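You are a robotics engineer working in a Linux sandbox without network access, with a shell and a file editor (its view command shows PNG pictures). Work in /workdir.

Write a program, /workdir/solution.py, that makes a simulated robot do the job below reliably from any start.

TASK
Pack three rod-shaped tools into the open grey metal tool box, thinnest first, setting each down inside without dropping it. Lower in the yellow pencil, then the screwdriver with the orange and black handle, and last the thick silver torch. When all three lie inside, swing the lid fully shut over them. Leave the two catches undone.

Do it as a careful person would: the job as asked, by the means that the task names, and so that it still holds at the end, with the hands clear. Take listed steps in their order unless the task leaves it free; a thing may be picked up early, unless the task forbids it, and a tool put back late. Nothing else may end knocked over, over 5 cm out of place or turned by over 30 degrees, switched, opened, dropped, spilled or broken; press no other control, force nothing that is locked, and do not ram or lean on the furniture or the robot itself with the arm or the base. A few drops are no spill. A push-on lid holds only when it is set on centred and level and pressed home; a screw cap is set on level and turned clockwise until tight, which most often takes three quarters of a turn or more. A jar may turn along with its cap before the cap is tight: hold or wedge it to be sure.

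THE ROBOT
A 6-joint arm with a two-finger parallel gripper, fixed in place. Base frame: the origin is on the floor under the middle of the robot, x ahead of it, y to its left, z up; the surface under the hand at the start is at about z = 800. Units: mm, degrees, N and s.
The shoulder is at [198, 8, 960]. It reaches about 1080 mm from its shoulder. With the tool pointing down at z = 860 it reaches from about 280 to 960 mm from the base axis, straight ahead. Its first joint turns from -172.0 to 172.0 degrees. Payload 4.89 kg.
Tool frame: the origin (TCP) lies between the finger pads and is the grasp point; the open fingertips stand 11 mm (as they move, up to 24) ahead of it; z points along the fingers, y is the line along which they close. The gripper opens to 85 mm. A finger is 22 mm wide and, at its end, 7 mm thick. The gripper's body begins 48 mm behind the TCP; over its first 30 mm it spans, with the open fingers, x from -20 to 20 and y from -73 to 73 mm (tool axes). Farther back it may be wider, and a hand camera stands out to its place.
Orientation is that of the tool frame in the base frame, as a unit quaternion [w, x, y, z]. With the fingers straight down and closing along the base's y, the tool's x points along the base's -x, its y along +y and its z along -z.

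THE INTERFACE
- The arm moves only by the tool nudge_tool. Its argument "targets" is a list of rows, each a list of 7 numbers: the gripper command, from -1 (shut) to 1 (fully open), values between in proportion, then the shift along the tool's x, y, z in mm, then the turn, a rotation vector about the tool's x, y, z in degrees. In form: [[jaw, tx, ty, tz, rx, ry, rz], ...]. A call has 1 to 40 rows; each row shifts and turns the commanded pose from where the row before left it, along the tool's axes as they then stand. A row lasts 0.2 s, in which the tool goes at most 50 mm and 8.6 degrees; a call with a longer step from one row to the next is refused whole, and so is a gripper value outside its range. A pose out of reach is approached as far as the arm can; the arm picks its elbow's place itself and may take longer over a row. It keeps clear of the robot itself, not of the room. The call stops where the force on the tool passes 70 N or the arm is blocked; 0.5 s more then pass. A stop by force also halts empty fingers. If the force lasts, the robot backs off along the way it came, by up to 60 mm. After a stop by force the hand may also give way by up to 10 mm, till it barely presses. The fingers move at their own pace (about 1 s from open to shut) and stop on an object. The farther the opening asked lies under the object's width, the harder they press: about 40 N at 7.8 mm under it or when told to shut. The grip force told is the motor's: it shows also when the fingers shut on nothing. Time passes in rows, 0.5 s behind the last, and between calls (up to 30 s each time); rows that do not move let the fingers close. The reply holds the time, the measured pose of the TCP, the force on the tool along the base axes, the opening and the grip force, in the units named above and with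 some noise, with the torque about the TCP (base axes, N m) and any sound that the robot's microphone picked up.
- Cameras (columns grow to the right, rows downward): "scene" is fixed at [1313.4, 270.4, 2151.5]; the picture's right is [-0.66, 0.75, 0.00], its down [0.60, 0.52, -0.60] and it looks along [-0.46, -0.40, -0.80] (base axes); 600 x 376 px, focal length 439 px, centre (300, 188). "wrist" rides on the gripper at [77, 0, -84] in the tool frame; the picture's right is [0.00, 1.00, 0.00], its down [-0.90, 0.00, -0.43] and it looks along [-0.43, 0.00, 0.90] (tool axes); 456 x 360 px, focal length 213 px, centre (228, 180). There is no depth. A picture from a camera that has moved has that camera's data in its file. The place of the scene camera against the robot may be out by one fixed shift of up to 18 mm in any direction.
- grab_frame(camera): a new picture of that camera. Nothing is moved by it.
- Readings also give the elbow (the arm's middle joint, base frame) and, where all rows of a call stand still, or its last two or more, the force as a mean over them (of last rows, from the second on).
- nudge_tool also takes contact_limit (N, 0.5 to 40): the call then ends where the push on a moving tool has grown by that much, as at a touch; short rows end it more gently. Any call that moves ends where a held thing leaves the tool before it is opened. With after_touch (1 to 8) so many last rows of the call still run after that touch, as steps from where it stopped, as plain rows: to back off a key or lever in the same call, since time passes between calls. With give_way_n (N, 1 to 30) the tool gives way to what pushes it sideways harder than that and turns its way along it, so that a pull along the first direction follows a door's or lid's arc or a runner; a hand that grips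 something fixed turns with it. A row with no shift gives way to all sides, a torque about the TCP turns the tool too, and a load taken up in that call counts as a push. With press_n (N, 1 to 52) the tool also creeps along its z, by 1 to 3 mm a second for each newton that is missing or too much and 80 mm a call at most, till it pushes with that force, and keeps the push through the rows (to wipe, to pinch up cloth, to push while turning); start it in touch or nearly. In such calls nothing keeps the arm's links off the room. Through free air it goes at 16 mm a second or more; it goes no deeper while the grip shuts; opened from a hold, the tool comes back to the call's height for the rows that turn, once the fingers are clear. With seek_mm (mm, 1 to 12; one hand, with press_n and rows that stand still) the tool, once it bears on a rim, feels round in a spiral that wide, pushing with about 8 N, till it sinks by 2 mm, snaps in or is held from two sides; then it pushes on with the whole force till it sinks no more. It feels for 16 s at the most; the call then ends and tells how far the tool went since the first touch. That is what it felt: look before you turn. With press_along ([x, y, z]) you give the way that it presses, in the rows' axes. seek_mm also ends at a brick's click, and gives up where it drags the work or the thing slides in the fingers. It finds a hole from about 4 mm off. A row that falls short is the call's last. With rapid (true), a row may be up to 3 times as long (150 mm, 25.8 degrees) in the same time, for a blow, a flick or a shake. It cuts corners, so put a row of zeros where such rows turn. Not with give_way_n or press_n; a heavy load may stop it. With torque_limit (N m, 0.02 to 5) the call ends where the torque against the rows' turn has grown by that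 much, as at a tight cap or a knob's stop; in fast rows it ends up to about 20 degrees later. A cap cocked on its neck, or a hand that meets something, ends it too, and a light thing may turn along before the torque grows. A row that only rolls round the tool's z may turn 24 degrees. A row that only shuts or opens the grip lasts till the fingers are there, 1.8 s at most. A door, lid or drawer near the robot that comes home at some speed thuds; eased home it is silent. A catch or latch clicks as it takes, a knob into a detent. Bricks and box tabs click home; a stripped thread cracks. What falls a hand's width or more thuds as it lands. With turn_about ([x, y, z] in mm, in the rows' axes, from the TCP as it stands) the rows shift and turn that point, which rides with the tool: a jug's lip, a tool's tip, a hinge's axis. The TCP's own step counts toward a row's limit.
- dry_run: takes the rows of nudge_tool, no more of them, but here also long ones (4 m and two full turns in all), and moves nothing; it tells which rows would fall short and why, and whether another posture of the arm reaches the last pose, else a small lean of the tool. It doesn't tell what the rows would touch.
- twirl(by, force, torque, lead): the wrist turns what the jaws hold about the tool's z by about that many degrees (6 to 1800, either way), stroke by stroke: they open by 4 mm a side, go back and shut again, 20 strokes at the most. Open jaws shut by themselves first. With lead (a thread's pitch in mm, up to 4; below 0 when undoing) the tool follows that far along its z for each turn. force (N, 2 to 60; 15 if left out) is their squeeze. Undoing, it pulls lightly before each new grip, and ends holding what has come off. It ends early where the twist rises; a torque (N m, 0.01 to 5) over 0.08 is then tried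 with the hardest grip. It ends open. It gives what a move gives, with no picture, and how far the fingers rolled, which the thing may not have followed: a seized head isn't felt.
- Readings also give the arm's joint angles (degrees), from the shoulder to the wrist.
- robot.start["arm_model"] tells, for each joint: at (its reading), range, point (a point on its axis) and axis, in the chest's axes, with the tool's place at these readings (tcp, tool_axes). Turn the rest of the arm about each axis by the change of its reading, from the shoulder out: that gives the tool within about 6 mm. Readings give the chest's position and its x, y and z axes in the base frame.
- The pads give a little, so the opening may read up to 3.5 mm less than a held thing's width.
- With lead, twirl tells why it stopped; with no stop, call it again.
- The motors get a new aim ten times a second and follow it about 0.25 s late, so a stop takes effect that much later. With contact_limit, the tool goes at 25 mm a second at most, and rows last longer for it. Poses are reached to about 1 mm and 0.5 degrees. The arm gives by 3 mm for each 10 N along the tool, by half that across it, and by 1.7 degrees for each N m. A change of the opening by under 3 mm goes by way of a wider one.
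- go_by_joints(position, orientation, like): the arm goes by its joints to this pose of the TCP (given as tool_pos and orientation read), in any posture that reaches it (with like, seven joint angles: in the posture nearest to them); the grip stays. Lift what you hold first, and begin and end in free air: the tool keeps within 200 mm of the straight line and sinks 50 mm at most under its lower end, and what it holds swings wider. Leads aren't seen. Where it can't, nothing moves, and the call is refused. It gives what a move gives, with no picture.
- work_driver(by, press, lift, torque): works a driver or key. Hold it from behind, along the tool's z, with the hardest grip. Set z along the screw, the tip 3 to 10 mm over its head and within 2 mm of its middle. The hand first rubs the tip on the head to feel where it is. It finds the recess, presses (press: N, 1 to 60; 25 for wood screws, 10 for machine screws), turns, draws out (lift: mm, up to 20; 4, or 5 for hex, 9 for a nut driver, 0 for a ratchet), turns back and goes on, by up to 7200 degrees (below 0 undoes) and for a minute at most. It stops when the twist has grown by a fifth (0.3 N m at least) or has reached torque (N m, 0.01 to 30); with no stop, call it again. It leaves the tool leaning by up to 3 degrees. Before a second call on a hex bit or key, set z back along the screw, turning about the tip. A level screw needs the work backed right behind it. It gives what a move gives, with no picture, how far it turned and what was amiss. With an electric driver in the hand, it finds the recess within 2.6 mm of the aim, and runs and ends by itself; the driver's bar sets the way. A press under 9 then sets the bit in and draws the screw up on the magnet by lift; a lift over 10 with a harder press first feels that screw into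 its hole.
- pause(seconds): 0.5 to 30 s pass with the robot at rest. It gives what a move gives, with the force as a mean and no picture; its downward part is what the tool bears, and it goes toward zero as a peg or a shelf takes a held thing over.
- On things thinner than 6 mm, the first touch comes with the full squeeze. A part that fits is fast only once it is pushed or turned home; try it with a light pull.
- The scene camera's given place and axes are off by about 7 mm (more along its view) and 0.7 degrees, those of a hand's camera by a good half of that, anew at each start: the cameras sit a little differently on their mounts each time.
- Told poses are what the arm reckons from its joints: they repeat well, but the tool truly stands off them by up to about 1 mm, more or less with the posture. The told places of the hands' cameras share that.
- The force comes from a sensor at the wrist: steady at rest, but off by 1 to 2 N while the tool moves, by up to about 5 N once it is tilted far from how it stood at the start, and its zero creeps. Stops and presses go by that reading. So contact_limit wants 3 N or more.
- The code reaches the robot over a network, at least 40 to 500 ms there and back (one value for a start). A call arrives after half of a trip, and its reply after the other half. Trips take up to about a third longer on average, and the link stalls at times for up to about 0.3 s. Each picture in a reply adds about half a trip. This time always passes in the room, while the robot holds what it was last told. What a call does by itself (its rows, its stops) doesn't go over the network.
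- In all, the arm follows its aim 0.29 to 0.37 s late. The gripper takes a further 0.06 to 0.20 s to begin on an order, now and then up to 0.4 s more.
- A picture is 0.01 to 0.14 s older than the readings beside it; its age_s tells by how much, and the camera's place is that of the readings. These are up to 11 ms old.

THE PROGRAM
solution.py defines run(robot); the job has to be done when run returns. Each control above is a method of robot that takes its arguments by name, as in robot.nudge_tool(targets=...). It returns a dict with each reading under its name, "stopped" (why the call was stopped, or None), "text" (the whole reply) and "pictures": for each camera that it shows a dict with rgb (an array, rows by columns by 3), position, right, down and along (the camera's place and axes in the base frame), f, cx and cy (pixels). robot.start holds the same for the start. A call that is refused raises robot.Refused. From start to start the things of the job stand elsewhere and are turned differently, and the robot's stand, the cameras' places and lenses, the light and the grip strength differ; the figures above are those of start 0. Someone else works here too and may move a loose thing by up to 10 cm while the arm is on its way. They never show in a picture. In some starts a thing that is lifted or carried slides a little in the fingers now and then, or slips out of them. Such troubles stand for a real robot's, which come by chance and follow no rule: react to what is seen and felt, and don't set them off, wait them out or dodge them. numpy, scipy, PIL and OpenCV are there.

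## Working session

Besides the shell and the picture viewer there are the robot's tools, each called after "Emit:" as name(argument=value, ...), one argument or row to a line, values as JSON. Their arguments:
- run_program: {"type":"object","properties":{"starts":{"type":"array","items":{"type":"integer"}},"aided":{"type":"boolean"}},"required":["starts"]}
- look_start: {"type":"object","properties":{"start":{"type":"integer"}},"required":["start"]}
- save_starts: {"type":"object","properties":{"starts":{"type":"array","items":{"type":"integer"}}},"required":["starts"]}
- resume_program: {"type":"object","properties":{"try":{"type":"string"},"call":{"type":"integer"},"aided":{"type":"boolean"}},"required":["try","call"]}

Start 0 reads:
time_s: 0.0
tool_pos: [219.1, -420.5, 1300.2]
orientation: [0.0, 0.0, 1.0, 0.0]
force: [0.0, 0.0, 0.0]
ft_torque: [0.0, 0.0, 0.0]
finger_gap: 85.1
finger_force: 0.1
joint angles: [-86.6, -4.0, 0.0, 70.2, 66.2, 90.0, -86.6]
elbow: [65.0, 30.0, 1384.2]
chest position: [-0.0, 0.2, 960.2]
chest axes: [[1.0, 0.0002, 0.0], [-0.0002, 1.0, 0.0], [0.0, 0.0, 1.0]]
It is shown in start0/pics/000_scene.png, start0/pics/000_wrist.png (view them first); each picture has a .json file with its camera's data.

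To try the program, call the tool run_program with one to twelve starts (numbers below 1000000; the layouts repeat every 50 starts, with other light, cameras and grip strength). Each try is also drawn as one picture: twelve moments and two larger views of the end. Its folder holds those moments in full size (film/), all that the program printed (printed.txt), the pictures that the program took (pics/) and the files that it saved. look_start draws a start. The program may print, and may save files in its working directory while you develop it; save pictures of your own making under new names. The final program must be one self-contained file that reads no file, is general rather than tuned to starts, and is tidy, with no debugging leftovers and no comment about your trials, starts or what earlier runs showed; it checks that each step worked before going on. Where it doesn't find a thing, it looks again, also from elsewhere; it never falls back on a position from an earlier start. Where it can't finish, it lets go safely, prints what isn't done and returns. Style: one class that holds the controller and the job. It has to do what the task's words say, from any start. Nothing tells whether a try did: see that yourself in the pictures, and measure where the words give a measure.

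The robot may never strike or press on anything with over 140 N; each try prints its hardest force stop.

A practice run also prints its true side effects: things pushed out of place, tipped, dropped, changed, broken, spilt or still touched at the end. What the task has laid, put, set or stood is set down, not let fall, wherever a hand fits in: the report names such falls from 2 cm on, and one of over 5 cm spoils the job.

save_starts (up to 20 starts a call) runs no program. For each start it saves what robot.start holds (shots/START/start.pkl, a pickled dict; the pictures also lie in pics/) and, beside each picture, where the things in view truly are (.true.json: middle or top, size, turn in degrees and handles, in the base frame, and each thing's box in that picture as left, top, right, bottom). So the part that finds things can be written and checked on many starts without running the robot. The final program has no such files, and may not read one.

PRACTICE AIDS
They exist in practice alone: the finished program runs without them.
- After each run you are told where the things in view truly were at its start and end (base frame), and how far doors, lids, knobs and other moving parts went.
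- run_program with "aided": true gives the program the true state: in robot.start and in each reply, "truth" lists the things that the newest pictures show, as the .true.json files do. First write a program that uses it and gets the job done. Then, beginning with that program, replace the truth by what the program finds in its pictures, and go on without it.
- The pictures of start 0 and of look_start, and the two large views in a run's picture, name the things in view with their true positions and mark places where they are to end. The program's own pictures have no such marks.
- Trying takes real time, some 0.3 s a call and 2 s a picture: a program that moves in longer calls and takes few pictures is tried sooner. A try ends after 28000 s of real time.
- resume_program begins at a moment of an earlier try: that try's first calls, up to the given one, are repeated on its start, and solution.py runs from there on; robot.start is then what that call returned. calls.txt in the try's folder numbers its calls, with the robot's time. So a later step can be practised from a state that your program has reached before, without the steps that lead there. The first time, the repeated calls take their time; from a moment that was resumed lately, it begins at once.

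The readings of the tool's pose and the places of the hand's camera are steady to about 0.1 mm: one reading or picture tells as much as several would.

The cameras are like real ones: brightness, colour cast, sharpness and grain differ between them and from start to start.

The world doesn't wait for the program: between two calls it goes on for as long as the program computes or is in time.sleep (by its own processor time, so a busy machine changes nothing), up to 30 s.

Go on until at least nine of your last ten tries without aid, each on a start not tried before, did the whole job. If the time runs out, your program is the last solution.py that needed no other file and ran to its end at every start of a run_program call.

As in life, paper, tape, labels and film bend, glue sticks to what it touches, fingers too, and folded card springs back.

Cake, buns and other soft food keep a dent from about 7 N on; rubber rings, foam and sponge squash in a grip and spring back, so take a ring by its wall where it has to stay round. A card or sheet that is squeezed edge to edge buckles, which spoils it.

```bash
cd /workdir; ls -laR . | head -50; cat start0/pics/*.json; nproc; python3 -c "import cv2, scipy, numpy; print(cv2.__version__, scipy.__version__, numpy.__version__)"; pip list 2>/dev/null
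```

```text
.:
total 16
drwxr-xr-x  4 agent agent 4096 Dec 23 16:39 .
drwxr-xr-x 22 root  root  4096 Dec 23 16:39 ..
drwxr-xr-x  2 agent agent 4096 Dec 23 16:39 pics
drwxr-xr-x  3 agent agent 4096 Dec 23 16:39 start0

./pics:
total 8
drwxr-xr-x 2 agent agent 4096 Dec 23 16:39 .
drwxr-xr-x 4 agent agent 4096 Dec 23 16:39 ..

./start0:
total 12
drwxr-xr-x 3 agent agent 4096 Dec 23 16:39 .
drwxr-xr-x 4 agent agent 4096 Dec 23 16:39 ..
drwxr-xr-x 2 agent agent 4096 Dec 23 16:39 pics

./start0/pics:
total 648
drwxr-xr-x 2 agent agent   4096 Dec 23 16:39 .
drwxr-xr-x 3 agent agent   4096 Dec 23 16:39 ..
-rw-r--r-- 1 agent agent    195 Jan  1  1970 000_scene.json
-rw-r--r-- 1 agent agent 352191 Jan  1  1970 000_scene.png
-rw-r--r-- 1 agent agent    194 Jan  1  1970 000_wrist.json
-rw-r--r-- 1 agent agent 292758 Jan  1  1970 000_wrist.png
{"position": [1313.4, 270.4, 2151.5], "right": [-0.6564, 0.7544, 0.0], "down": [0.601, 0.523, -0.6044], "along": [-0.4559, -0.3967, -0.7967], "f": 438.9, "cx": 300.0, "cy": 188.0, "age_s": 0.075}{"position": [142.8, -420.5, 1384.0], "right": [-0.0011, 1.0, 0.0004], "down": [0.9026, 0.0008, 0.4305], "along": [0.4305, 0.0008, -0.9026], "f": 212.8, "cx": 228.0, "cy": 180.0, "age_s": 0.036}2
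4.12.0 1.16.1 2.3.5
```

View /workdir/start0/pics/000_scene.png

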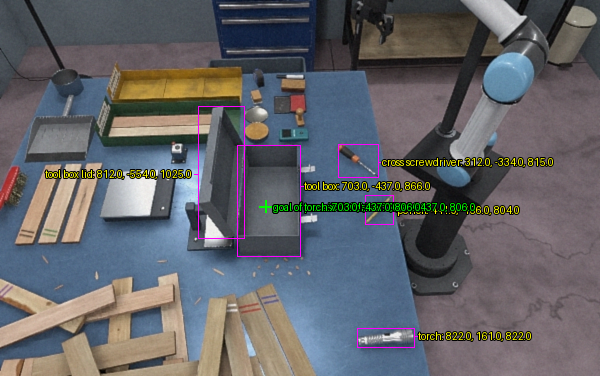

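View /workdir/start0/pics/000_wrist.png

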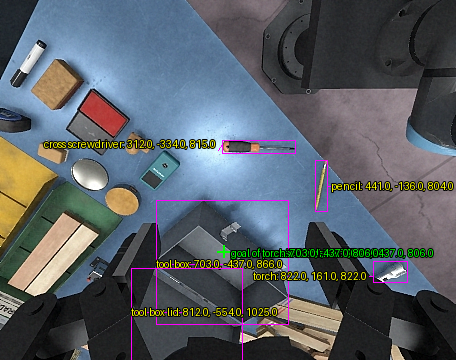

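Emit:
save_starts(
  starts=[0,1,2,3,4,5,6,7,8,9,10,11,12,13,14,15,16,17,18,19],
)

```text
shots/0: start.pkl, pics/000_scene.true.json, pics/000_wrist.true.json
shots/1: start.pkl, pics/000_scene.true.json, pics/000_wrist.true.json
shots/2: start.pkl, pics/000_scene.true.json, pics/000_wrist.true.json
shots/3: start.pkl, pics/000_scene.true.json, pics/000_wrist.true.json
shots/4: start.pkl, pics/000_scene.true.json, pics/000_wrist.true.json
shots/5: start.pkl, pics/000_scene.true.json, pics/000_wrist.true.json
shots/6: start.pkl, pics/000_scene.true.json, pics/000_wrist.true.json
shots/7: start.pkl, pics/000_scene.true.json, pics/000_wrist.true.json
shots/8: start.pkl, pics/000_scene.true.json, pics/000_wrist.true.json
shots/9: start.pkl, pics/000_scene.true.json, pics/000_wrist.true.json
shots/10: start.pkl, pics/000_scene.true.json, pics/000_wrist.true.json
shots/11: start.pkl, pics/000_scene.true.json, pics/000_wrist.true.json
shots/12: start.pkl, pics/000_scene.true.json, pics/000_wrist.true.json
shots/13: start.pkl, pics/000_scene.true.json, pics/000_wrist.true.json
shots/14: start.pkl, pics/000_scene.true.json, pics/000_wrist.true.json
shots/15: start.pkl, pics/000_scene.true.json, pics/000_wrist.true.json
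shots/16: start.pkl, pics/000_scene.true.json, pics/000_wrist.true.json
shots/17: start.pkl, pics/000_scene.true.json, pics/000_wrist.true.json
shots/18: start.pkl, pics/000_scene.true.json, pics/000_wrist.true.json
shots/19: start.pkl, pics/000_scene.true.json, pics/000_wrist.true.json
```

```bash
cd /workdir; ls -R shots/0; cat shots/0/pics/*.true.json; python3 -c "
import pickle
s=pickle.load(open('shots/0/start.pkl','rb'))
for k,v in s.items():
    if k=='pictures':
        for c,p in v.items(): print(c,{a:(b.shape if a=='rgb' else b) for a,b in p.items()})
    else: print(k,repr(v))
"
```

```text
shots/0:
pics
start.pkl

shots/0/pics:
000_scene.json
000_scene.png
000_scene.true.json
000_wrist.json
000_wrist.png
000_wrist.true.json
{"time_s": 0.0, "things": [{"name": "pencil", "centre": [441.0, -136.0, 804.0], "size": [172.0, 8.0, 8.0], "yaw": 0.0, "tilt": 0, "foot_top_z": [800.0, 808.0], "box": [365, 195, 393, 224]}, {"name": "tool box", "centre": [703.0, -437.0, 866.0], "size": [209.0, 400.0, 133.0], "yaw": -47.0, "tilt": 0, "foot_top_z": [800.0, 933.0], "box": [237, 145, 300, 256]}, {"name": "cross screwdriver", "centre": [312.0, -334.0, 815.0], "size": [204.0, 34.0, 31.0], "yaw": 87.0, "tilt": 0, "foot_top_z": [800.0, 831.0], "handles": [[309.0, -391.0, 815.0]], "box": [338, 144, 378, 177]}, {"name": "torch", "centre": [822.0, 161.0, 822.0], "size": [167.0, 44.0, 44.0], "yaw": 138.0, "tilt": 0, "foot_top_z": [800.0, 844.0], "handles": [[840.0, 146.0, 818.0]], "box": [357, 328, 414, 347]}, {"name": "tool box lid", "centre": [812.0, -554.0, 1025.0], "handles": [[812.0, -554.0, 1135.0]], "moves": "turns", "axis": [0.73, 0.68, 0.0], "pivot": [773.0, -511.0, 930.0], "now": 105.0, "shut_open": [0.0, 105.0], "box": [198, 106, 244, 238]}]}{"time_s": 0.0, "things": [{"name":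 "pencil", "centre": [441.0, -136.0, 804.0], "size": [172.0, 8.0, 8.0], "yaw": 0.0, "tilt": 0, "foot_top_z": [800.0, 808.0], "box": [315, 160, 327, 211]}, {"name": "tool box", "centre": [703.0, -437.0, 866.0], "size": [209.0, 400.0, 133.0], "yaw": -47.0, "tilt": 0, "foot_top_z": [800.0, 933.0], "box": [156, 200, 288, 324]}, {"name": "cross screwdriver", "centre": [312.0, -334.0, 815.0], "size": [204.0, 34.0, 31.0], "yaw": 87.0, "tilt": 0, "foot_top_z": [800.0, 831.0], "handles": [[309.0, -391.0, 815.0]], "box": [222, 140, 295, 153]}, {"name": "torch", "centre": [822.0, 161.0, 822.0], "size": [167.0, 44.0, 44.0], "yaw": 138.0, "tilt": 0, "foot_top_z": [800.0, 844.0], "handles": [[840.0, 146.0, 818.0]], "box": [373, 261, 407, 282]}, {"name": "tool box lid", "centre": [812.0, -554.0, 1025.0], "handles": [[812.0, -554.0, 1135.0]], "moves": "turns", "axis": [0.73, 0.68, 0.0], "pivot": [773.0, -511.0, 930.0], "now": 105.0, "shut_open": [0.0, 105.0], "box": [131, 268, 242, 360]}]}stopped None
text 'time_s: 0.0\ntool_pos: [219.1, -420.5, 1300.2]\norientation: [0.0, 0.0, 1.0, 0.0]\nforce: [0.0, 0.0, 0.0]\nft_torque: [0.0, 0.0, 0.0]\nfinger_gap: 85.1\nfinger_force: 0.1\njoint angles: [-86.6, -4.0, 0.0, 70.2, 66.2, 90.0, -86.6]\nelbow: [65.0, 30.0, 1384.2]\nchest position: [-0.0, 0.2, 960.2]\nchest axes: [[1.0, 0.0002, 0.0], [-0.0002, 1.0, 0.0], [0.0, 0.0, 1.0]]'
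time_s 0.0
tool_pos [219.1, -420.5, 1300.2]
orientation [0.0, 0.0, 1.0, 0.0]
force [0.0, 0.0, 0.0]
ft_torque [0.0, 0.0, 0.0]
finger_gap 85.1
finger_force 0.1
joint angles [-86.6, -4.0, 0.0, 70.2, 66.2, 90.0, -86.6]
elbow [65.0, 30.0, 1384.2]
chest position [-0.0, 0.2, 960.2]
chest axes [[1.0, 0.0002, 0.0], [-0.0002, 1.0, 0.0], [0.0, 0.0, 1.0]]
scene {'position': array([1313.4,  270.4, 2151.5]), 'right': array([-0.6564,  0.7544,  0.    ]), 'down': array([ 0.601 ,  0.523 , -0.6044]), 'along': array([-0.4559, -0.3967, -0.7967]), 'f': 438.9, 'cx': 300.0, 'cy': 188.0, 'age_s': 0.075, 'rgb': (376, 600, 3)}
wrist {'position': array([ 142.8, -420.5, 1384. ]), 'right': array([-1.1e-03,  1.0e+00,  4.0e-04]), 'down': array([9.026e-01, 8.000e-04, 4.305e-01]), 'along': array([ 4.305e-01,  8.000e-04, -9.026e-01]), 'f': 212.8, 'cx': 228.0, 'cy': 180.0, 'age_s': 0.036, 'rgb': (360, 456, 3)}
arm_model {'at': [-86.62, -3.97, 0.0, 70.19, 66.2, 90.0, -86.6], 'range': [[-170.0, 170.0], [-95.0, 112.0], [0.0, 0.0], [2.0, 164.0], [-66.0, 273.0], [-170.0, 170.0], [-175.0, 175.0]], 'point': [[60.0, 0.0, 0.0], [197.8, 8.1, 0.0], [197.8, 8.1, 0.0], [65.3, 29.8, 424.0], [86.4, -328.3, 582.0], [213.2, -320.8, 582.0], [219.1, -420.6, 482.0]], 'axis': [[0.0, 0.0, 1.0], [0.9983, 0.059, 0.0], [0.0, 0.0, 0.0], [0.9983, 0.059, 0.0], [-0.9983, -0.059, 0.0], [-0.059, 0.9983, 0.0003], [0.0, 0.0003, -1.0]], 'slides': [False, False, False, False, False, False, False], 'tcp': [219.1, -420.6, 340.0], 'tool_axes': [[-1.0, 0.0003, 0.0], [0.0003, 1.0, 0.0003], [0.0, 0.0003, -1.0]]}
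```

Emit:
save_starts(
  starts=[20,21,22,23,24,25,26,27,28,29,30,31,32,33,34,35,36,37,38,39],
)

```text
shots/20: start.pkl, pics/000_scene.true.json, pics/000_wrist.true.json
shots/21: start.pkl, pics/000_scene.true.json, pics/000_wrist.true.json
shots/22: start.pkl, pics/000_scene.true.json, pics/000_wrist.true.json
shots/23: start.pkl, pics/000_scene.true.json, pics/000_wrist.true.json
shots/24: start.pkl, pics/000_scene.true.json, pics/000_wrist.true.json
shots/25: start.pkl, pics/000_scene.true.json, pics/000_wrist.true.json
shots/26: start.pkl, pics/000_scene.true.json, pics/000_wrist.true.json
shots/27: start.pkl, pics/000_scene.true.json, pics/000_wrist.true.json
shots/28: start.pkl, pics/000_scene.true.json, pics/000_wrist.true.json
shots/29: start.pkl, pics/000_scene.true.json, pics/000_wrist.true.json
shots/30: start.pkl, pics/000_scene.true.json, pics/000_wrist.true.json
shots/31: start.pkl, pics/000_scene.true.json, pics/000_wrist.true.json
shots/32: start.pkl, pics/000_scene.true.json, pics/000_wrist.true.json
shots/33: start.pkl, pics/000_scene.true.json, pics/000_wrist.true.json
shots/34: start.pkl, pics/000_scene.true.json, pics/000_wrist.true.json
shots/35: start.pkl, pics/000_scene.true.json, pics/000_wrist.true.json
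shots/36: start.pkl, pics/000_scene.true.json, pics/000_wrist.true.json
shots/37: start.pkl, pics/000_scene.true.json, pics/000_wrist.true.json
shots/38: start.pkl, pics/000_scene.true.json, pics/000_wrist.true.json
shots/39: start.pkl, pics/000_scene.true.json, pics/000_wrist.true.json
```

```bash
cd /workdir; python3 -c "
import pickle,json,numpy as np
for i in range(20):
    s=pickle.load(open(f'shots/{i}/start.pkl','rb'))
    t={}
    for c in ['scene','wrist']:
        for th in json.load(open(f'shots/{i}/pics/000_{c}.true.json'))['things']:
            t.setdefault(th['name'],th).setdefault('cams',[]).append(c)
    print(i,s['tool_pos'],s['orientation'],s['joint angles'],s['chest position'],s['chest axes'][0],s['pictures']['scene']['position'],s['pictures']['scene']['f'],s['pictures']['wrist']['f'],s['pictures']['wrist']['rgb'].shape,s['pictures']['scene']['rgb'].shape)
    for n,th in sorted(t.items()):
        print('    ',n,{k:v for k,v in th.items() if k not in('name','box','tilt','moves')})
"
```

```text
0 [219.1, -420.5, 1300.2] [0.0, 0.0, 1.0, 0.0] [-86.6, -4.0, 0.0, 70.2, 66.2, 90.0, -86.6] [-0.0, 0.2, 960.2] [1.0, 0.0002, 0.0] [1313.4  270.4 2151.5] 438.9 212.8 (360, 456, 3) (376, 600, 3)
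     cross screwdriver {'centre': [312.0, -334.0, 815.0], 'size': [204.0, 34.0, 31.0], 'yaw': 87.0, 'foot_top_z': [800.0, 831.0], 'handles': [[309.0, -391.0, 815.0]], 'cams': ['scene', 'wrist']}
     pencil {'centre': [441.0, -136.0, 804.0], 'size': [172.0, 8.0, 8.0], 'yaw': 0.0, 'foot_top_z': [800.0, 808.0], 'cams': ['scene', 'wrist']}
     tool box {'centre': [703.0, -437.0, 866.0], 'size': [209.0, 400.0, 133.0], 'yaw': -47.0, 'foot_top_z': [800.0, 933.0], 'cams': ['scene', 'wrist']}
     tool box lid {'centre': [812.0, -554.0, 1025.0], 'handles': [[812.0, -554.0, 1135.0]], 'axis': [0.73, 0.68, 0.0], 'pivot': [773.0, -511.0, 930.0], 'now': 105.0, 'shut_open': [0.0, 105.0], 'cams': ['scene', 'wrist']}
     torch {'centre': [822.0, 161.0, 822.0], 'size': [167.0, 44.0, 44.0], 'yaw': 138.0, 'foot_top_z': [800.0, 844.0], 'handles': [[840.0, 146.0, 818.0]], 'cams': ['scene', 'wrist']}
1 [292.7, 255.0, 1368.5] [0.001, 0.0, 1.0, 0.001] [24.7, -13.0, 0.0, 65.9, 53.1, 89.9, 24.8] [0.0, 0.1, 960.1] [1.0, 0.0, 0.0] [ 700.7 -625.3 2070.6] 455.7 212.8 (360, 456, 3) (376, 600, 3)
     cross screwdriver {'centre': [759.0, -54.0, 815.0], 'size': [204.0, 34.0, 31.0], 'yaw': -130.0, 'foot_top_z': [800.0, 831.0], 'handles': [[795.0, -11.0, 815.0]], 'cams': ['scene', 'wrist']}
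     pencil {'centre': [324.0, 283.0, 804.0], 'size': [172.0, 8.0, 8.0], 'yaw': -173.0, 'foot_top_z': [800.0, 808.0], 'cams': ['scene', 'wrist']}
     tool box {'centre': [689.0, 309.0, 866.0], 'size': [209.0, 400.0, 133.0], 'yaw': 73.0, 'foot_top_z': [800.0, 933.0], 'cams': ['scene', 'wrist']}
     tool box lid {'centre': [737.0, 461.0, 1025.0], 'handles': [[737.0, 461.0, 1135.0]], 'axis': [-0.95, 0.3, 0.0], 'pivot': [719.0, 406.0, 930.0], 'now': 105.0, 'shut_open': [0.0, 105.0], 'cams': ['scene', 'wrist']}
     torch {'centre': [78.0, 704.0, 822.0], 'size': [167.0, 44.0, 44.0], 'yaw': -176.0, 'foot_top_z': [800.0, 844.0], 'handles': [[102.0, 706.0, 818.0]], 'cams': ['scene', 'wrist']}
2 [139.6, -542.6, 1300.1] [0.0, 0.0, 1.0, 0.0] [-95.8, 10.2, 0.0, 55.1, 65.3, 90.0, -95.8] [0.2, -0.1, 959.9] [1.0, -0.0002, 0.0] [ 982.3  309.1 1660.4] 366.8 212.8 (360, 456, 3) (376, 600, 3)
     cross screwdriver {'centre': [367.0, -763.0, 815.0], 'size': [204.0, 34.0, 31.0], 'yaw': -144.0, 'foot_top_z': [800.0, 831.0], 'handles': [[413.0, -730.0, 815.0]], 'cams': ['scene', 'wrist']}
     pencil {'centre': [419.0, -186.0, 804.0], 'size': [172.0, 8.0, 8.0], 'yaw': 47.0, 'foot_top_z': [800.0, 808.0], 'cams': ['scene', 'wrist']}
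     tool box {'centre': [577.0, -412.0, 866.0], 'size': [209.0, 400.0, 133.0], 'yaw': 101.0, 'foot_top_z': [800.0, 933.0], 'cams': ['scene', 'wrist']}
     tool box lid {'centre': [545.0, -255.0, 1025.0], 'handles': [[545.0, -255.0, 1135.0]], 'axis': [-0.98, -0.2, 0.0], 'pivot': [557.0, -312.0, 930.0], 'now': 105.0, 'shut_open': [0.0, 105.0], 'cams': ['scene', 'wrist']}
     torch {'centre': [536.0, 56.0, 822.0], 'size': [167.0, 44.0, 44.0], 'yaw': -81.0, 'foot_top_z': [800.0, 844.0], 'handles': [[532.0, 79.0, 818.0]], 'cams': ['scene', 'wrist']}
3 [74.9, 380.8, 1300.2] [0.0, 0.0, 1.0, 0.001] [67.2, -13.3, 0.0, 77.8, 64.6, 90.0, 67.1] [-0.0, -0.1, 960.0] [1.0, 0.0004, 0.0] [ 568.9 1163.6 1921.4] 343.2 212.8 (360, 456, 3) (376, 600, 3)
     cross screwdriver {'centre': [800.0, 212.0, 815.0], 'size': [204.0, 34.0, 31.0], 'yaw': 30.0, 'foot_top_z': [800.0, 831.0], 'handles': [[752.0, 184.0, 815.0]], 'cams': ['scene', 'wrist']}
     pencil {'centre': [216.0, 709.0, 804.0], 'size': [172.0, 8.0, 8.0], 'yaw': -167.0, 'foot_top_z': [799.0, 808.0], 'cams': ['scene', 'wrist']}
     tool box {'centre': [572.0, 486.0, 866.0], 'size': [209.0, 400.0, 133.0], 'yaw': -146.0, 'foot_top_z': [800.0, 933.0], 'cams': ['scene', 'wrist']}
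     tool box lid {'centre': [439.0, 398.0, 1025.0], 'handles': [[440.0, 398.0, 1135.0]], 'axis': [0.56, -0.83, 0.0], 'pivot': [488.0, 430.0, 930.0], 'now': 105.0, 'shut_open': [0.0, 105.0], 'cams': ['scene', 'wrist']}
     torch {'centre': [220.0, 964.0, 822.0], 'size': [167.0, 44.0, 44.0], 'yaw': -10.0, 'foot_top_z': [800.0, 844.0], 'handles': [[196.0, 967.0, 818.0]], 'cams': ['scene', 'wrist']}
4 [310.9, -232.7, 1335.3] [-0.001, -0.002, 1.0, -0.003] [-65.7, -16.1, 0.0, 74.0, 58.2, 90.3, -65.9] [0.0, 0.2, 960.0] [1.0, -0.0002, 0.0] [ 414.2  473.5 2008.9] 296.7 212.8 (360, 456, 3) (376, 600, 3)
     cross screwdriver {'centre': [587.0, -798.0, 815.0], 'size': [204.0, 34.0, 31.0], 'yaw': 116.0, 'foot_top_z': [800.0, 831.0], 'handles': [[611.0, -849.0, 815.0]], 'cams': ['scene', 'wrist']}
     pencil {'centre': [627.0, -23.0, 804.0], 'size': [172.0, 8.0, 8.0], 'yaw': -120.0, 'foot_top_z': [800.0, 808.0], 'cams': ['scene', 'wrist']}
     tool box {'centre': [725.0, -259.0, 866.0], 'size': [209.0, 400.0, 133.0], 'yaw': -94.0, 'foot_top_z': [800.0, 933.0], 'cams': ['scene', 'wrist']}
     tool box lid {'centre': [715.0, -418.0, 1025.0], 'handles': [[715.0, -418.0, 1135.0]], 'axis': [1.0, -0.06, 0.0], 'pivot': [719.0, -360.0, 930.0], 'now': 105.0, 'shut_open': [0.0, 105.0], 'cams': ['scene', 'wrist']}
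     torch {'centre': [680.0, 353.0, 822.0], 'size': [167.0, 44.0, 44.0], 'yaw': -123.0, 'foot_top_z': [800.0, 844.0], 'handles': [[692.0, 373.0, 818.0]], 'cams': ['scene', 'wrist']}
5 [385.9, -40.2, 1299.8] [-0.001, 0.0, 1.0, -0.001] [-31.0, -20.2, 0.0, 82.4, 62.2, 90.1, -31.0] [0.0, -0.0, 960.0] [1.0, 0.0, 0.0] [1434.4 1400.3 2044.3] 516.5 212.8 (360, 456, 3) (376, 600, 3)
     cross screwdriver {'centre': [943.0, -47.0, 815.0], 'size': [204.0, 34.0, 31.0], 'yaw': -50.0, 'foot_top_z': [800.0, 831.0], 'handles': [[906.0, -4.0, 815.0]], 'cams': ['scene', 'wrist']}
     pencil {'centre': [578.0, 436.0, 804.0], 'size': [172.0, 8.0, 8.0], 'yaw': -124.0, 'foot_top_z': [800.0, 808.0], 'cams': ['scene', 'wrist']}
     tool box {'centre': [712.0, 263.0, 866.0], 'size': [209.0, 400.0, 133.0], 'yaw': 148.0, 'foot_top_z': [800.0, 933.0], 'cams': ['scene', 'wrist']}
     tool box lid {'centre': [577.0, 348.0, 1025.0], 'handles': [[577.0, 348.0, 1135.0]], 'axis': [-0.53, -0.85, 0.0], 'pivot': [626.0, 317.0, 930.0], 'now': 105.0, 'shut_open': [0.0, 105.0], 'cams': ['scene', 'wrist']}
     torch {'centre': [445.0, 503.0, 822.0], 'size': [167.0, 44.0, 44.0], 'yaw': -27.0, 'foot_top_z': [800.0, 844.0], 'handles': [[424.0, 513.0, 818.0]], 'cams': ['scene', 'wrist']}
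6 [369.5, 119.2, 1352.9] [0.0, 0.0, 1.0, 0.0] [-2.8, -15.9, 0.0, 70.7, 54.7, 90.0, -2.8] [0.0, -0.2, 960.0] [1.0, -0.0002, 0.0] [ 551.1 1041.8 1801.8] 287.7 212.8 (360, 456, 3) (376, 600, 3)
     cross screwdriver {'centre': [423.0, -375.0, 815.0], 'size': [204.0, 34.0, 31.0], 'yaw': 49.0, 'foot_top_z': [800.0, 831.0], 'handles': [[386.0, -417.0, 815.0]], 'cams': ['scene', 'wrist']}
     pencil {'centre': [452.0, 296.0, 804.0], 'size': [172.0, 8.0, 8.0], 'yaw': -32.0, 'foot_top_z': [800.0, 808.0], 'cams': ['scene', 'wrist']}
     tool box {'centre': [630.0, -52.0, 866.0], 'size': [209.0, 400.0, 133.0], 'yaw': -67.0, 'foot_top_z': [800.0, 933.0], 'cams': ['scene', 'wrist']}
     tool box lid {'centre': [694.0, -198.0, 1025.0], 'handles': [[694.0, -198.0, 1135.0]], 'axis': [0.92, 0.4, 0.0], 'pivot': [670.0, -145.0, 930.0], 'now': 105.0, 'shut_open': [0.0, 105.0], 'cams': ['scene', 'wrist']}
     torch {'centre': [378.0, 677.0, 822.0], 'size': [167.0, 44.0, 44.0], 'yaw': -119.0, 'foot_top_z': [800.0, 844.0], 'handles': [[389.0, 698.0, 818.0]], 'cams': ['scene', 'wrist']}
7 [381.3, -71.3, 1300.0] [0.0, 0.001, 1.0, 0.0] [-36.5, -20.1, 0.0, 82.3, 62.2, 90.0, -36.5] [-0.0, 0.1, 960.1] [1.0, -0.0002, 0.0] [1234.2 -222.5 2007.5] 458.6 212.8 (360, 456, 3) (376, 600, 3)
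     cross screwdriver {'centre': [562.0, -571.0, 815.0], 'size': [204.0, 34.0, 31.0], 'yaw': 115.0, 'foot_top_z': [800.0, 831.0], 'handles': [[586.0, -622.0, 815.0]], 'cams': ['scene', 'wrist']}
     pencil {'centre': [756.0, 97.0, 804.0], 'size': [172.0, 8.0, 8.0], 'yaw': 102.0, 'foot_top_z': [800.0, 808.0], 'cams': ['scene', 'wrist']}
     tool box {'centre': [671.0, -256.0, 866.0], 'size': [209.0, 400.0, 133.0], 'yaw': -106.0, 'foot_top_z': [800.0, 933.0], 'cams': ['scene', 'wrist']}
     tool box lid {'centre': [627.0, -409.0, 1025.0], 'handles': [[627.0, -409.0, 1135.0]], 'axis': [0.96, -0.28, 0.0], 'pivot': [643.0, -353.0, 930.0], 'now': 105.0, 'shut_open': [0.0, 105.0], 'cams': ['scene', 'wrist']}
     torch {'centre': [662.0, 500.0, 822.0], 'size': [167.0, 44.0, 44.0], 'yaw': -14.0, 'foot_top_z': [800.0, 844.0], 'handles': [[639.0, 505.0, 818.0]], 'cams': ['scene', 'wrist']}
8 [382.5, -62.8, 1372.3] [0.0, -0.001, 1.0, 0.0] [-35.1, -14.6, 0.0, 66.3, 51.7, 90.0, -35.1] [0.0, 0.0, 960.1] [1.0, 0.0002, 0.0] [1129.8 -797.4 1718.7] 421.4 212.8 (360, 456, 3) (376, 600, 3)
     cross screwdriver {'centre': [103.0, -799.0, 815.0], 'size': [204.0, 34.0, 31.0], 'yaw': -155.0, 'foot_top_z': [800.0, 831.0], 'handles': [[155.0, -775.0, 815.0]], 'cams': ['scene', 'wrist']}
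     pencil {'centre': [588.0, -242.0, 804.0], 'size': [172.0, 8.0, 8.0], 'yaw': 109.0, 'foot_top_z': [800.0, 808.0], 'cams': ['scene', 'wrist']}
     tool box {'centre': [424.0, -595.0, 866.0], 'size': [209.0, 400.0, 133.0], 'yaw': 138.0, 'foot_top_z': [800.0, 933.0], 'cams': ['scene', 'wrist']}
     tool box lid {'centre': [305.0, -489.0, 1025.0], 'handles': [[305.0, -489.0, 1135.0]], 'axis': [-0.67, -0.75, 0.0], 'pivot': [348.0, -527.0, 930.0], 'now': 105.0, 'shut_open': [0.0, 105.0], 'cams': ['scene', 'wrist']}
     torch {'centre': [732.0, -138.0, 822.0], 'size': [167.0, 44.0, 44.0], 'yaw': 126.0, 'foot_top_z': [800.0, 844.0], 'handles': [[746.0, -156.0, 818.0]], 'cams': ['scene', 'wrist']}
9 [369.6, -119.1, 1346.8] [0.0, 0.0, 1.0, 0.0] [-44.9, -16.4, 0.0, 72.1, 55.6, 90.0, -44.9] [0.1, -0.1, 959.9] [1.0, -0.0002, 0.0] [1063.2  258.  1905.5] 445.3 212.8 (360, 456, 3) (376, 600, 3)
     cross screwdriver {'centre': [589.0, -733.0, 815.0], 'size': [204.0, 34.0, 31.0], 'yaw': 70.0, 'foot_top_z': [800.0, 831.0], 'handles': [[570.0, -786.0, 815.0]], 'cams': ['scene', 'wrist']}
     pencil {'centre': [563.0, 103.0, 804.0], 'size': [172.0, 8.0, 8.0], 'yaw': 103.0, 'foot_top_z': [800.0, 808.0], 'cams': ['scene', 'wrist']}
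     tool box {'centre': [844.0, -351.0, 866.0], 'size': [209.0, 400.0, 133.0], 'yaw': -30.0, 'foot_top_z': [800.0, 933.0], 'cams': ['scene', 'wrist']}
     tool box lid {'centre': [982.0, -432.0, 1025.0], 'handles': [[982.0, -432.0, 1135.0]], 'axis': [0.51, 0.86, 0.0], 'pivot': [932.0, -403.0, 930.0], 'now': 105.0, 'shut_open': [0.0, 105.0], 'cams': ['scene', 'wrist']}
     torch {'centre': [670.0, 79.0, 822.0], 'size': [167.0, 44.0, 44.0], 'yaw': 102.0, 'foot_top_z': [800.0, 844.0], 'handles': [[676.0, 56.0, 818.0]], 'cams': ['scene', 'wrist']}
10 [380.3, 79.0, 1299.4] [0.0, 0.001, 1.0, 0.001] [-10.2, -20.0, 0.0, 82.3, 62.2, 89.9, -10.1] [0.0, -0.0, 960.2] [1.0, 0.0004, 0.0] [1013.1  727.2 1797.3] 450.1 212.8 (360, 456, 3) (376, 600, 3)
     cross screwdriver {'centre': [853.0, 66.0, 815.0], 'size': [204.0, 34.0, 31.0], 'yaw': 117.0, 'foot_top_z': [800.0, 831.0], 'handles': [[879.0, 16.0, 815.0]], 'cams': ['scene', 'wrist']}
     pencil {'centre': [284.0, 375.0, 804.0], 'size': [172.0, 8.0, 8.0], 'yaw': -38.0, 'foot_top_z': [800.0, 808.0], 'cams': ['scene', 'wrist']}
     tool box {'centre': [561.0, 285.0, 866.0], 'size': [209.0, 400.0, 133.0], 'yaw': -39.0, 'foot_top_z': [800.0, 933.0], 'cams': ['scene', 'wrist']}
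     tool box lid {'centre': [685.0, 184.0, 1025.0], 'handles': [[685.0, 184.0, 1135.0]], 'axis': [0.63, 0.78, 0.0], 'pivot': [640.0, 221.0, 930.0], 'now': 105.0, 'shut_open': [0.0, 105.0], 'cams': ['scene', 'wrist']}
     torch {'centre': [385.0, 429.0, 822.0], 'size': [167.0, 44.0, 44.0], 'yaw': -83.0, 'foot_top_z': [800.0, 844.0], 'handles': [[382.0, 452.0, 818.0]], 'cams': ['scene', 'wrist']}
11 [359.6, 146.6, 1323.9] [0.0, 0.0, 1.0, 0.0] [2.4, -17.9, 0.0, 77.0, 59.0, 90.0, 2.3] [0.1, 0.1, 960.1] [1.0, -0.0002, 0.0] [-161.2  810.4 1969.7] 395.7 212.8 (360, 456, 3) (376, 600, 3)
     cross screwdriver {'centre': [295.0, -123.0, 815.0], 'size': [204.0, 34.0, 31.0], 'yaw': 63.0, 'foot_top_z': [800.0, 831.0], 'handles': [[269.0, -173.0, 815.0]], 'cams': ['scene', 'wrist']}
     pencil {'centre': [369.0, 499.0, 804.0], 'size': [172.0, 8.0, 8.0], 'yaw': -25.0, 'foot_top_z': [800.0, 808.0], 'cams': ['scene', 'wrist']}
     tool box {'centre': [614.0, 203.0, 866.0], 'size': [209.0, 400.0, 133.0], 'yaw': -170.0, 'foot_top_z': [800.0, 933.0], 'cams': ['scene', 'wrist']}
     tool box lid {'centre': [456.0, 175.0, 1025.0], 'handles': [[457.0, 175.0, 1135.0]], 'axis': [0.18, -0.98, 0.0], 'pivot': [514.0, 185.0, 930.0], 'now': 105.0, 'shut_open': [0.0, 105.0], 'cams': ['scene', 'wrist']}
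     torch {'centre': [412.0, 874.0, 822.0], 'size': [167.0, 44.0, 44.0], 'yaw': -70.0, 'foot_top_z': [800.0, 844.0], 'handles': [[404.0, 896.0, 818.0]], 'cams': ['scene', 'wrist']}
12 [109.1, -525.2, 1299.1] [0.0, 0.0, 1.0, 0.001] [-99.4, 7.1, 0.0, 58.9, 65.8, 90.0, -99.4] [-0.1, -0.0, 960.1] [1.0, -0.0002, 0.0] [  505.9 -1078.6  1871.8] 415.4 212.8 (360, 456, 3) (376, 600, 3)
     cross screwdriver {'centre': [519.0, -836.0, 815.0], 'size': [204.0, 34.0, 31.0], 'yaw': -171.0, 'foot_top_z': [800.0, 831.0], 'handles': [[575.0, -827.0, 815.0]], 'cams': ['scene', 'wrist']}
     pencil {'centre': [288.0, -353.0, 804.0], 'size': [172.0, 8.0, 8.0], 'yaw': 19.0, 'foot_top_z': [800.0, 808.0], 'cams': ['scene', 'wrist']}
     tool box {'centre': [450.0, -651.0, 866.0], 'size': [209.0, 400.0, 133.0], 'yaw': -90.0, 'foot_top_z': [800.0, 933.0], 'cams': ['scene', 'wrist']}
     tool box lid {'centre': [450.0, -810.0, 1025.0], 'handles': [[450.0, -810.0, 1135.0]], 'axis': [1.0, 0.0, 0.0], 'pivot': [450.0, -752.0, 930.0], 'now': 105.0, 'shut_open': [0.0, 105.0], 'cams': ['scene', 'wrist']}
     torch {'centre': [369.0, -180.0, 822.0], 'size': [167.0, 44.0, 44.0], 'yaw': 147.0, 'foot_top_z': [800.0, 844.0], 'handles': [[389.0, -192.0, 818.0]], 'cams': ['scene', 'wrist']}
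13 [365.6, -130.1, 1300.2] [0.0, -0.001, 1.0, 0.0] [-46.8, -19.7, 0.0, 82.0, 62.3, 90.0, -46.9] [0.1, 0.0, 960.1] [1.0, 0.0004, 0.0] [-410.1  632.2 1934. ] 403.9 212.8 (360, 456, 3) (376, 600, 3)
     cross screwdriver {'centre': [1019.0, -186.0, 815.0], 'size': [204.0, 34.0, 31.0], 'yaw': -35.0, 'foot_top_z': [800.0, 831.0], 'handles': [[973.0, -153.0, 815.0]], 'cams': ['scene', 'wrist']}
     pencil {'centre': [443.0, 444.0, 804.0], 'size': [172.0, 8.0, 8.0], 'yaw': -68.0, 'foot_top_z': [800.0, 808.0], 'cams': ['scene', 'wrist']}
     tool box {'centre': [811.0, 395.0, 866.0], 'size': [209.0, 400.0, 133.0], 'yaw': -44.0, 'foot_top_z': [800.0, 933.0], 'cams': ['scene', 'wrist']}
     tool box lid {'centre': [926.0, 284.0, 1025.0], 'handles': [[925.0, 284.0, 1135.0]], 'axis': [0.7, 0.72, 0.0], 'pivot': [884.0, 324.0, 930.0], 'now': 105.0, 'shut_open': [0.0, 105.0], 'cams': ['scene', 'wrist']}
     torch {'centre': [264.0, 473.0, 822.0], 'size': [167.0, 44.0, 44.0], 'yaw': -47.0, 'foot_top_z': [800.0, 844.0], 'handles': [[247.0, 490.0, 818.0]], 'cams': ['scene', 'wrist']}
14 [358.3, -305.7, 1299.7] [0.0, 0.0, 1.0, 0.0] [-64.0, -7.1, 0.0, 73.0, 65.9, 90.0, -64.0] [0.1, 0.1, 959.9] [1.0, -0.0002, 0.0] [ 552.2 -766.8 2029.4] 467.0 212.8 (360, 456, 3) (376, 600, 3)
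     cross screwdriver {'centre': [465.0, -843.0, 815.0], 'size': [204.0, 34.0, 31.0], 'yaw': 26.0, 'foot_top_z': [800.0, 831.0], 'handles': [[414.0, -868.0, 815.0]], 'cams': ['scene', 'wrist']}
     pencil {'centre': [267.0, -335.0, 804.0], 'size': [172.0, 8.0, 8.0], 'yaw': 58.0, 'foot_top_z': [800.0, 808.0], 'cams': ['scene', 'wrist']}
     tool box {'centre': [450.0, -651.0, 866.0], 'size': [209.0, 400.0, 133.0], 'yaw': -90.0, 'foot_top_z': [800.0, 933.0], 'cams': ['scene', 'wrist']}
     tool box lid {'centre': [450.0, -810.0, 1025.0], 'handles': [[450.0, -810.0, 1135.0]], 'axis': [1.0, 0.0, 0.0], 'pivot': [450.0, -752.0, 930.0], 'now': 105.0, 'shut_open': [0.0, 105.0], 'cams': ['scene', 'wrist']}
     torch {'centre': [353.0, -155.0, 822.0], 'size': [167.0, 44.0, 44.0], 'yaw': 126.0, 'foot_top_z': [800.0, 844.0], 'handles': [[367.0, -173.0, 818.0]], 'cams': ['scene', 'wrist']}
15 [360.3, -144.1, 1299.8] [0.0, 0.0, 1.0, 0.0] [-49.4, -19.6, 0.0, 82.0, 62.4, 90.0, -49.4] [-0.1, -0.1, 960.1] [1.0, -0.0002, 0.0] [1441.6 -162.2 2170.3] 516.5 212.8 (360, 456, 3) (376, 600, 3)
     cross screwdriver {'centre': [557.0, -622.0, 815.0], 'size': [204.0, 34.0, 31.0], 'yaw': -119.0, 'foot_top_z': [800.0, 831.0], 'handles': [[584.0, -573.0, 815.0]], 'cams': ['scene', 'wrist']}
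     pencil {'centre': [692.0, 8.0, 804.0], 'size': [172.0, 8.0, 8.0], 'yaw': -171.0, 'foot_top_z': [800.0, 808.0], 'cams': ['scene', 'wrist']}
     tool box {'centre': [692.0, -255.0, 866.0], 'size': [209.0, 400.0, 133.0], 'yaw': 98.0, 'foot_top_z': [800.0, 933.0], 'cams': ['scene', 'wrist']}
     tool box lid {'centre': [669.0, -96.0, 1025.0], 'handles': [[669.0, -97.0, 1135.0]], 'axis': [-0.99, -0.14, 0.0], 'pivot': [678.0, -154.0, 930.0], 'now': 105.0, 'shut_open': [0.0, 105.0], 'cams': ['scene', 'wrist']}
     torch {'centre': [641.0, 162.0, 822.0], 'size': [167.0, 44.0, 44.0], 'yaw': 64.0, 'foot_top_z': [800.0, 844.0], 'handles': [[632.0, 141.0, 818.0]], 'cams': ['scene', 'wrist']}
16 [353.1, -161.0, 1371.0] [0.0, 0.0, 1.0, 0.0] [-52.4, -14.0, 0.0, 66.1, 52.1, 90.0, -52.4] [-0.0, -0.0, 960.0] [1.0, 0.0002, 0.0] [-356.7 -514.3 1762.8] 310.6 212.8 (360, 456, 3) (376, 600, 3)
     cross screwdriver {'centre': [-13.0, -824.0, 815.0], 'size': [204.0, 34.0, 31.0], 'yaw': 125.0, 'foot_top_z': [800.0, 831.0], 'handles': [[19.0, -870.0, 815.0]], 'cams': ['scene', 'wrist']}
     pencil {'centre': [521.0, -429.0, 804.0], 'size': [172.0, 8.0, 8.0], 'yaw': 41.0, 'foot_top_z': [800.0, 808.0], 'cams': ['scene', 'wrist']}
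     tool box {'centre': [389.0, -835.0, 866.0], 'size': [209.0, 400.0, 133.0], 'yaw': -49.0, 'foot_top_z': [800.0, 933.0], 'cams': ['scene', 'wrist']}
     tool box lid {'centre': [494.0, -956.0, 1025.0], 'handles': [[494.0, -956.0, 1135.0]], 'axis': [0.75, 0.66, 0.0], 'pivot': [455.0, -912.0, 930.0], 'now': 105.0, 'shut_open': [0.0, 105.0], 'cams': ['scene', 'wrist']}
     torch {'centre': [656.0, -363.0, 822.0], 'size': [167.0, 44.0, 44.0], 'yaw': 45.0, 'foot_top_z': [800.0, 844.0], 'handles': [[640.0, -380.0, 818.0]], 'cams': ['scene', 'wrist']}
17 [320.8, 218.3, 1300.1] [0.0, -0.001, 1.0, 0.0] [16.7, -18.7, 0.0, 81.4, 62.8, 90.0, 16.7] [0.0, -0.0, 960.1] [1.0, 0.0004, 0.0] [  29.2  501.1 1952.7] 322.3 212.8 (360, 456, 3) (376, 600, 3)
     cross screwdriver {'centre': [1045.0, -28.0, 815.0], 'size': [204.0, 34.0, 31.0], 'yaw': -101.0, 'foot_top_z': [800.0, 831.0], 'handles': [[1056.0, 28.0, 815.0]], 'cams': ['scene', 'wrist']}
     pencil {'centre': [391.0, 452.0, 804.0], 'size': [172.0, 8.0, 8.0], 'yaw': 147.0, 'foot_top_z': [800.0, 808.0], 'cams': ['scene', 'wrist']}
     tool box {'centre': [783.0, 344.0, 866.0], 'size': [209.0, 400.0, 133.0], 'yaw': 38.0, 'foot_top_z': [800.0, 933.0], 'cams': ['scene', 'wrist']}
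     tool box lid {'centre': [910.0, 441.0, 1025.0], 'handles': [[910.0, 441.0, 1135.0]], 'axis': [-0.61, 0.79, 0.0], 'pivot': [864.0, 405.0, 930.0], 'now': 105.0, 'shut_open': [0.0, 105.0], 'cams': ['scene', 'wrist']}
     torch {'centre': [348.0, 650.0, 822.0], 'size': [167.0, 44.0, 44.0], 'yaw': -176.0, 'foot_top_z': [800.0, 844.0], 'handles': [[372.0, 652.0, 818.0]], 'cams': ['scene', 'wrist']}
18 [217.8, -421.3, 1337.0] [0.0, 0.0, 1.0, 0.0] [-86.8, -1.5, 0.0, 61.8, 60.3, 90.0, -86.8] [0.0, -0.2, 959.9] [1.0, 0.0, 0.0] [ 1209.4 -1164.4  1650.1] 494.7 212.8 (360, 456, 3) (376, 600, 3)
     cross screwdriver {'centre': [15.0, -880.0, 815.0], 'size': [204.0, 34.0, 31.0], 'yaw': -156.0, 'foot_top_z': [800.0, 831.0], 'handles': [[66.0, -857.0, 815.0]], 'cams': ['scene', 'wrist']}
     pencil {'centre': [689.0, -365.0, 804.0], 'size': [172.0, 8.0, 8.0], 'yaw': 46.0, 'foot_top_z': [800.0, 808.0], 'cams': ['scene', 'wrist']}
     tool box {'centre': [490.0, -661.0, 866.0], 'size': [209.0, 400.0, 133.0], 'yaw': 48.0, 'foot_top_z': [800.0, 933.0], 'cams': ['scene', 'wrist']}
     tool box lid {'centre': [597.0, -542.0, 1025.0], 'handles': [[597.0, -542.0, 1135.0]], 'axis': [-0.75, 0.67, 0.0], 'pivot': [558.0, -585.0, 930.0], 'now': 105.0, 'shut_open': [0.0, 105.0], 'cams': ['scene', 'wrist']}
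     torch {'centre': [857.0, -215.0, 822.0], 'size': [167.0, 44.0, 44.0], 'yaw': -120.0, 'foot_top_z': [800.0, 844.0], 'handles': [[868.0, -195.0, 818.0]], 'cams': ['scene', 'wrist']}
19 [380.3, 77.5, 1300.5] [0.001, 0.0, 1.0, 0.0] [-10.4, -20.1, 0.0, 82.2, 62.2, 90.0, -10.4] [0.0, 0.0, 959.8] [1.0, 0.0002, 0.0] [1171.2 -832.9 1743.2] 450.5 212.8 (360, 456, 3) (376, 600, 3)
     cross screwdriver {'centre': [175.0, -416.0, 815.0], 'size': [204.0, 34.0, 31.0], 'yaw': 174.0, 'foot_top_z': [800.0, 831.0], 'handles': [[231.0, -423.0, 815.0]], 'cams': ['scene', 'wrist']}
     pencil {'centre': [625.0, 31.0, 804.0], 'size': [172.0, 8.0, 8.0], 'yaw': -87.0, 'foot_top_z': [800.0, 808.0], 'cams': ['scene', 'wrist']}
     tool box {'centre': [609.0, -379.0, 866.0], 'size': [209.0, 400.0, 133.0], 'yaw': 47.0, 'foot_top_z': [800.0, 933.0], 'cams': ['scene', 'wrist']}
     tool box lid {'centre': [719.0, -263.0, 1025.0], 'handles': [[719.0, -263.0, 1135.0]], 'axis': [-0.73, 0.69, 0.0], 'pivot': [679.0, -305.0, 930.0], 'now': 105.0, 'shut_open': [0.0, 105.0], 'cams': ['scene', 'wrist']}
     torch {'centre': [917.0, 111.0, 822.0], 'size': [167.0, 44.0, 44.0], 'yaw': 13.0, 'foot_top_z': [800.0, 844.0], 'handles': [[895.0, 105.0, 818.0]], 'cams': ['scene', 'wrist']}
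```

Emit:
save_starts(
  starts=[40,41,42,43,44,45,46,47,48,49,50,51,52,53,54,55,56,57,58,59],
)

```text
shots/40: start.pkl, pics/000_scene.true.json, pics/000_wrist.true.json
shots/41: start.pkl, pics/000_scene.true.json, pics/000_wrist.true.json
shots/42: start.pkl, pics/000_scene.true.json, pics/000_wrist.true.json
shots/43: start.pkl, pics/000_scene.true.json, pics/000_wrist.true.json
shots/44: start.pkl, pics/000_scene.true.json, pics/000_wrist.true.json
shots/45: start.pkl, pics/000_scene.true.json, pics/000_wrist.true.json
shots/46: start.pkl, pics/000_scene.true.json, pics/000_wrist.true.json
shots/47: start.pkl, pics/000_scene.true.json, pics/000_wrist.true.json
shots/48: start.pkl, pics/000_scene.true.json, pics/000_wrist.true.json
shots/49: start.pkl, pics/000_scene.true.json, pics/000_wrist.true.json
shots/50: start.pkl, pics/000_scene.true.json, pics/000_wrist.true.json
shots/51: start.pkl, pics/000_scene.true.json, pics/000_wrist.true.json
shots/52: start.pkl, pics/000_scene.true.json, pics/000_wrist.true.json
shots/53: start.pkl, pics/000_scene.true.json, pics/000_wrist.true.json
shots/54: start.pkl, pics/000_scene.true.json, pics/000_wrist.true.json
shots/55: start.pkl, pics/000_scene.true.json, pics/000_wrist.true.json
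shots/56: start.pkl, pics/000_scene.true.json, pics/000_wrist.true.json
shots/57: start.pkl, pics/000_scene.true.json, pics/000_wrist.true.json
shots/58: start.pkl, pics/000_scene.true.json, pics/000_wrist.true.json
shots/59: start.pkl, pics/000_scene.true.json, pics/000_wrist.true.json
```

```bash
cd /workdir; mkdir -p dev; cat > dev/mont.py <<'E'
import pickle,json,numpy as np,cv2,sys
def mont(ims,cols,out):
    h=max(i.shape[0] for i in ims);w=max(i.shape[1] for i in ims)
    rows=(len(ims)+cols-1)//cols
    M=np.zeros((rows*h,cols*w,3),np.uint8)
    for k,i in enumerate(ims):
        M[k//cols*h:k//cols*h+i.shape[0],k%cols*w:k%cols*w+i.shape[1]]=i
    cv2.imwrite(out,M[:,:,::-1])
if __name__=='__main__':
  for b in range(0,40,9):
    ims=[]
    for i in range(b,min(b+9,40)):
        s=pickle.load(open(f'shots/{i}/start.pkl','rb'))
        im=s['pictures']['scene']['rgb'].copy()
        cv2.putText(im,str(i),(5,25),0,0.9,(255,255,0),2)
        ims.append(im)
    mont(ims,3,f'dev/scene_{b}.png')
  for b in range(0,40,12):
    ims=[]
    for i in range(b,min(b+12,40)):
        s=pickle.load(open(f'shots/{i}/start.pkl','rb'))
        im=s['pictures']['wrist']['rgb'].copy()
        cv2.putText(im,str(i),(5,25),0,0.9,(255,255,0),2)
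        ims.append(im)
    mont(ims,4,f'dev/wrist_{b}.png')
E
python3 dev/mont.py
```

```text
(no output)
```

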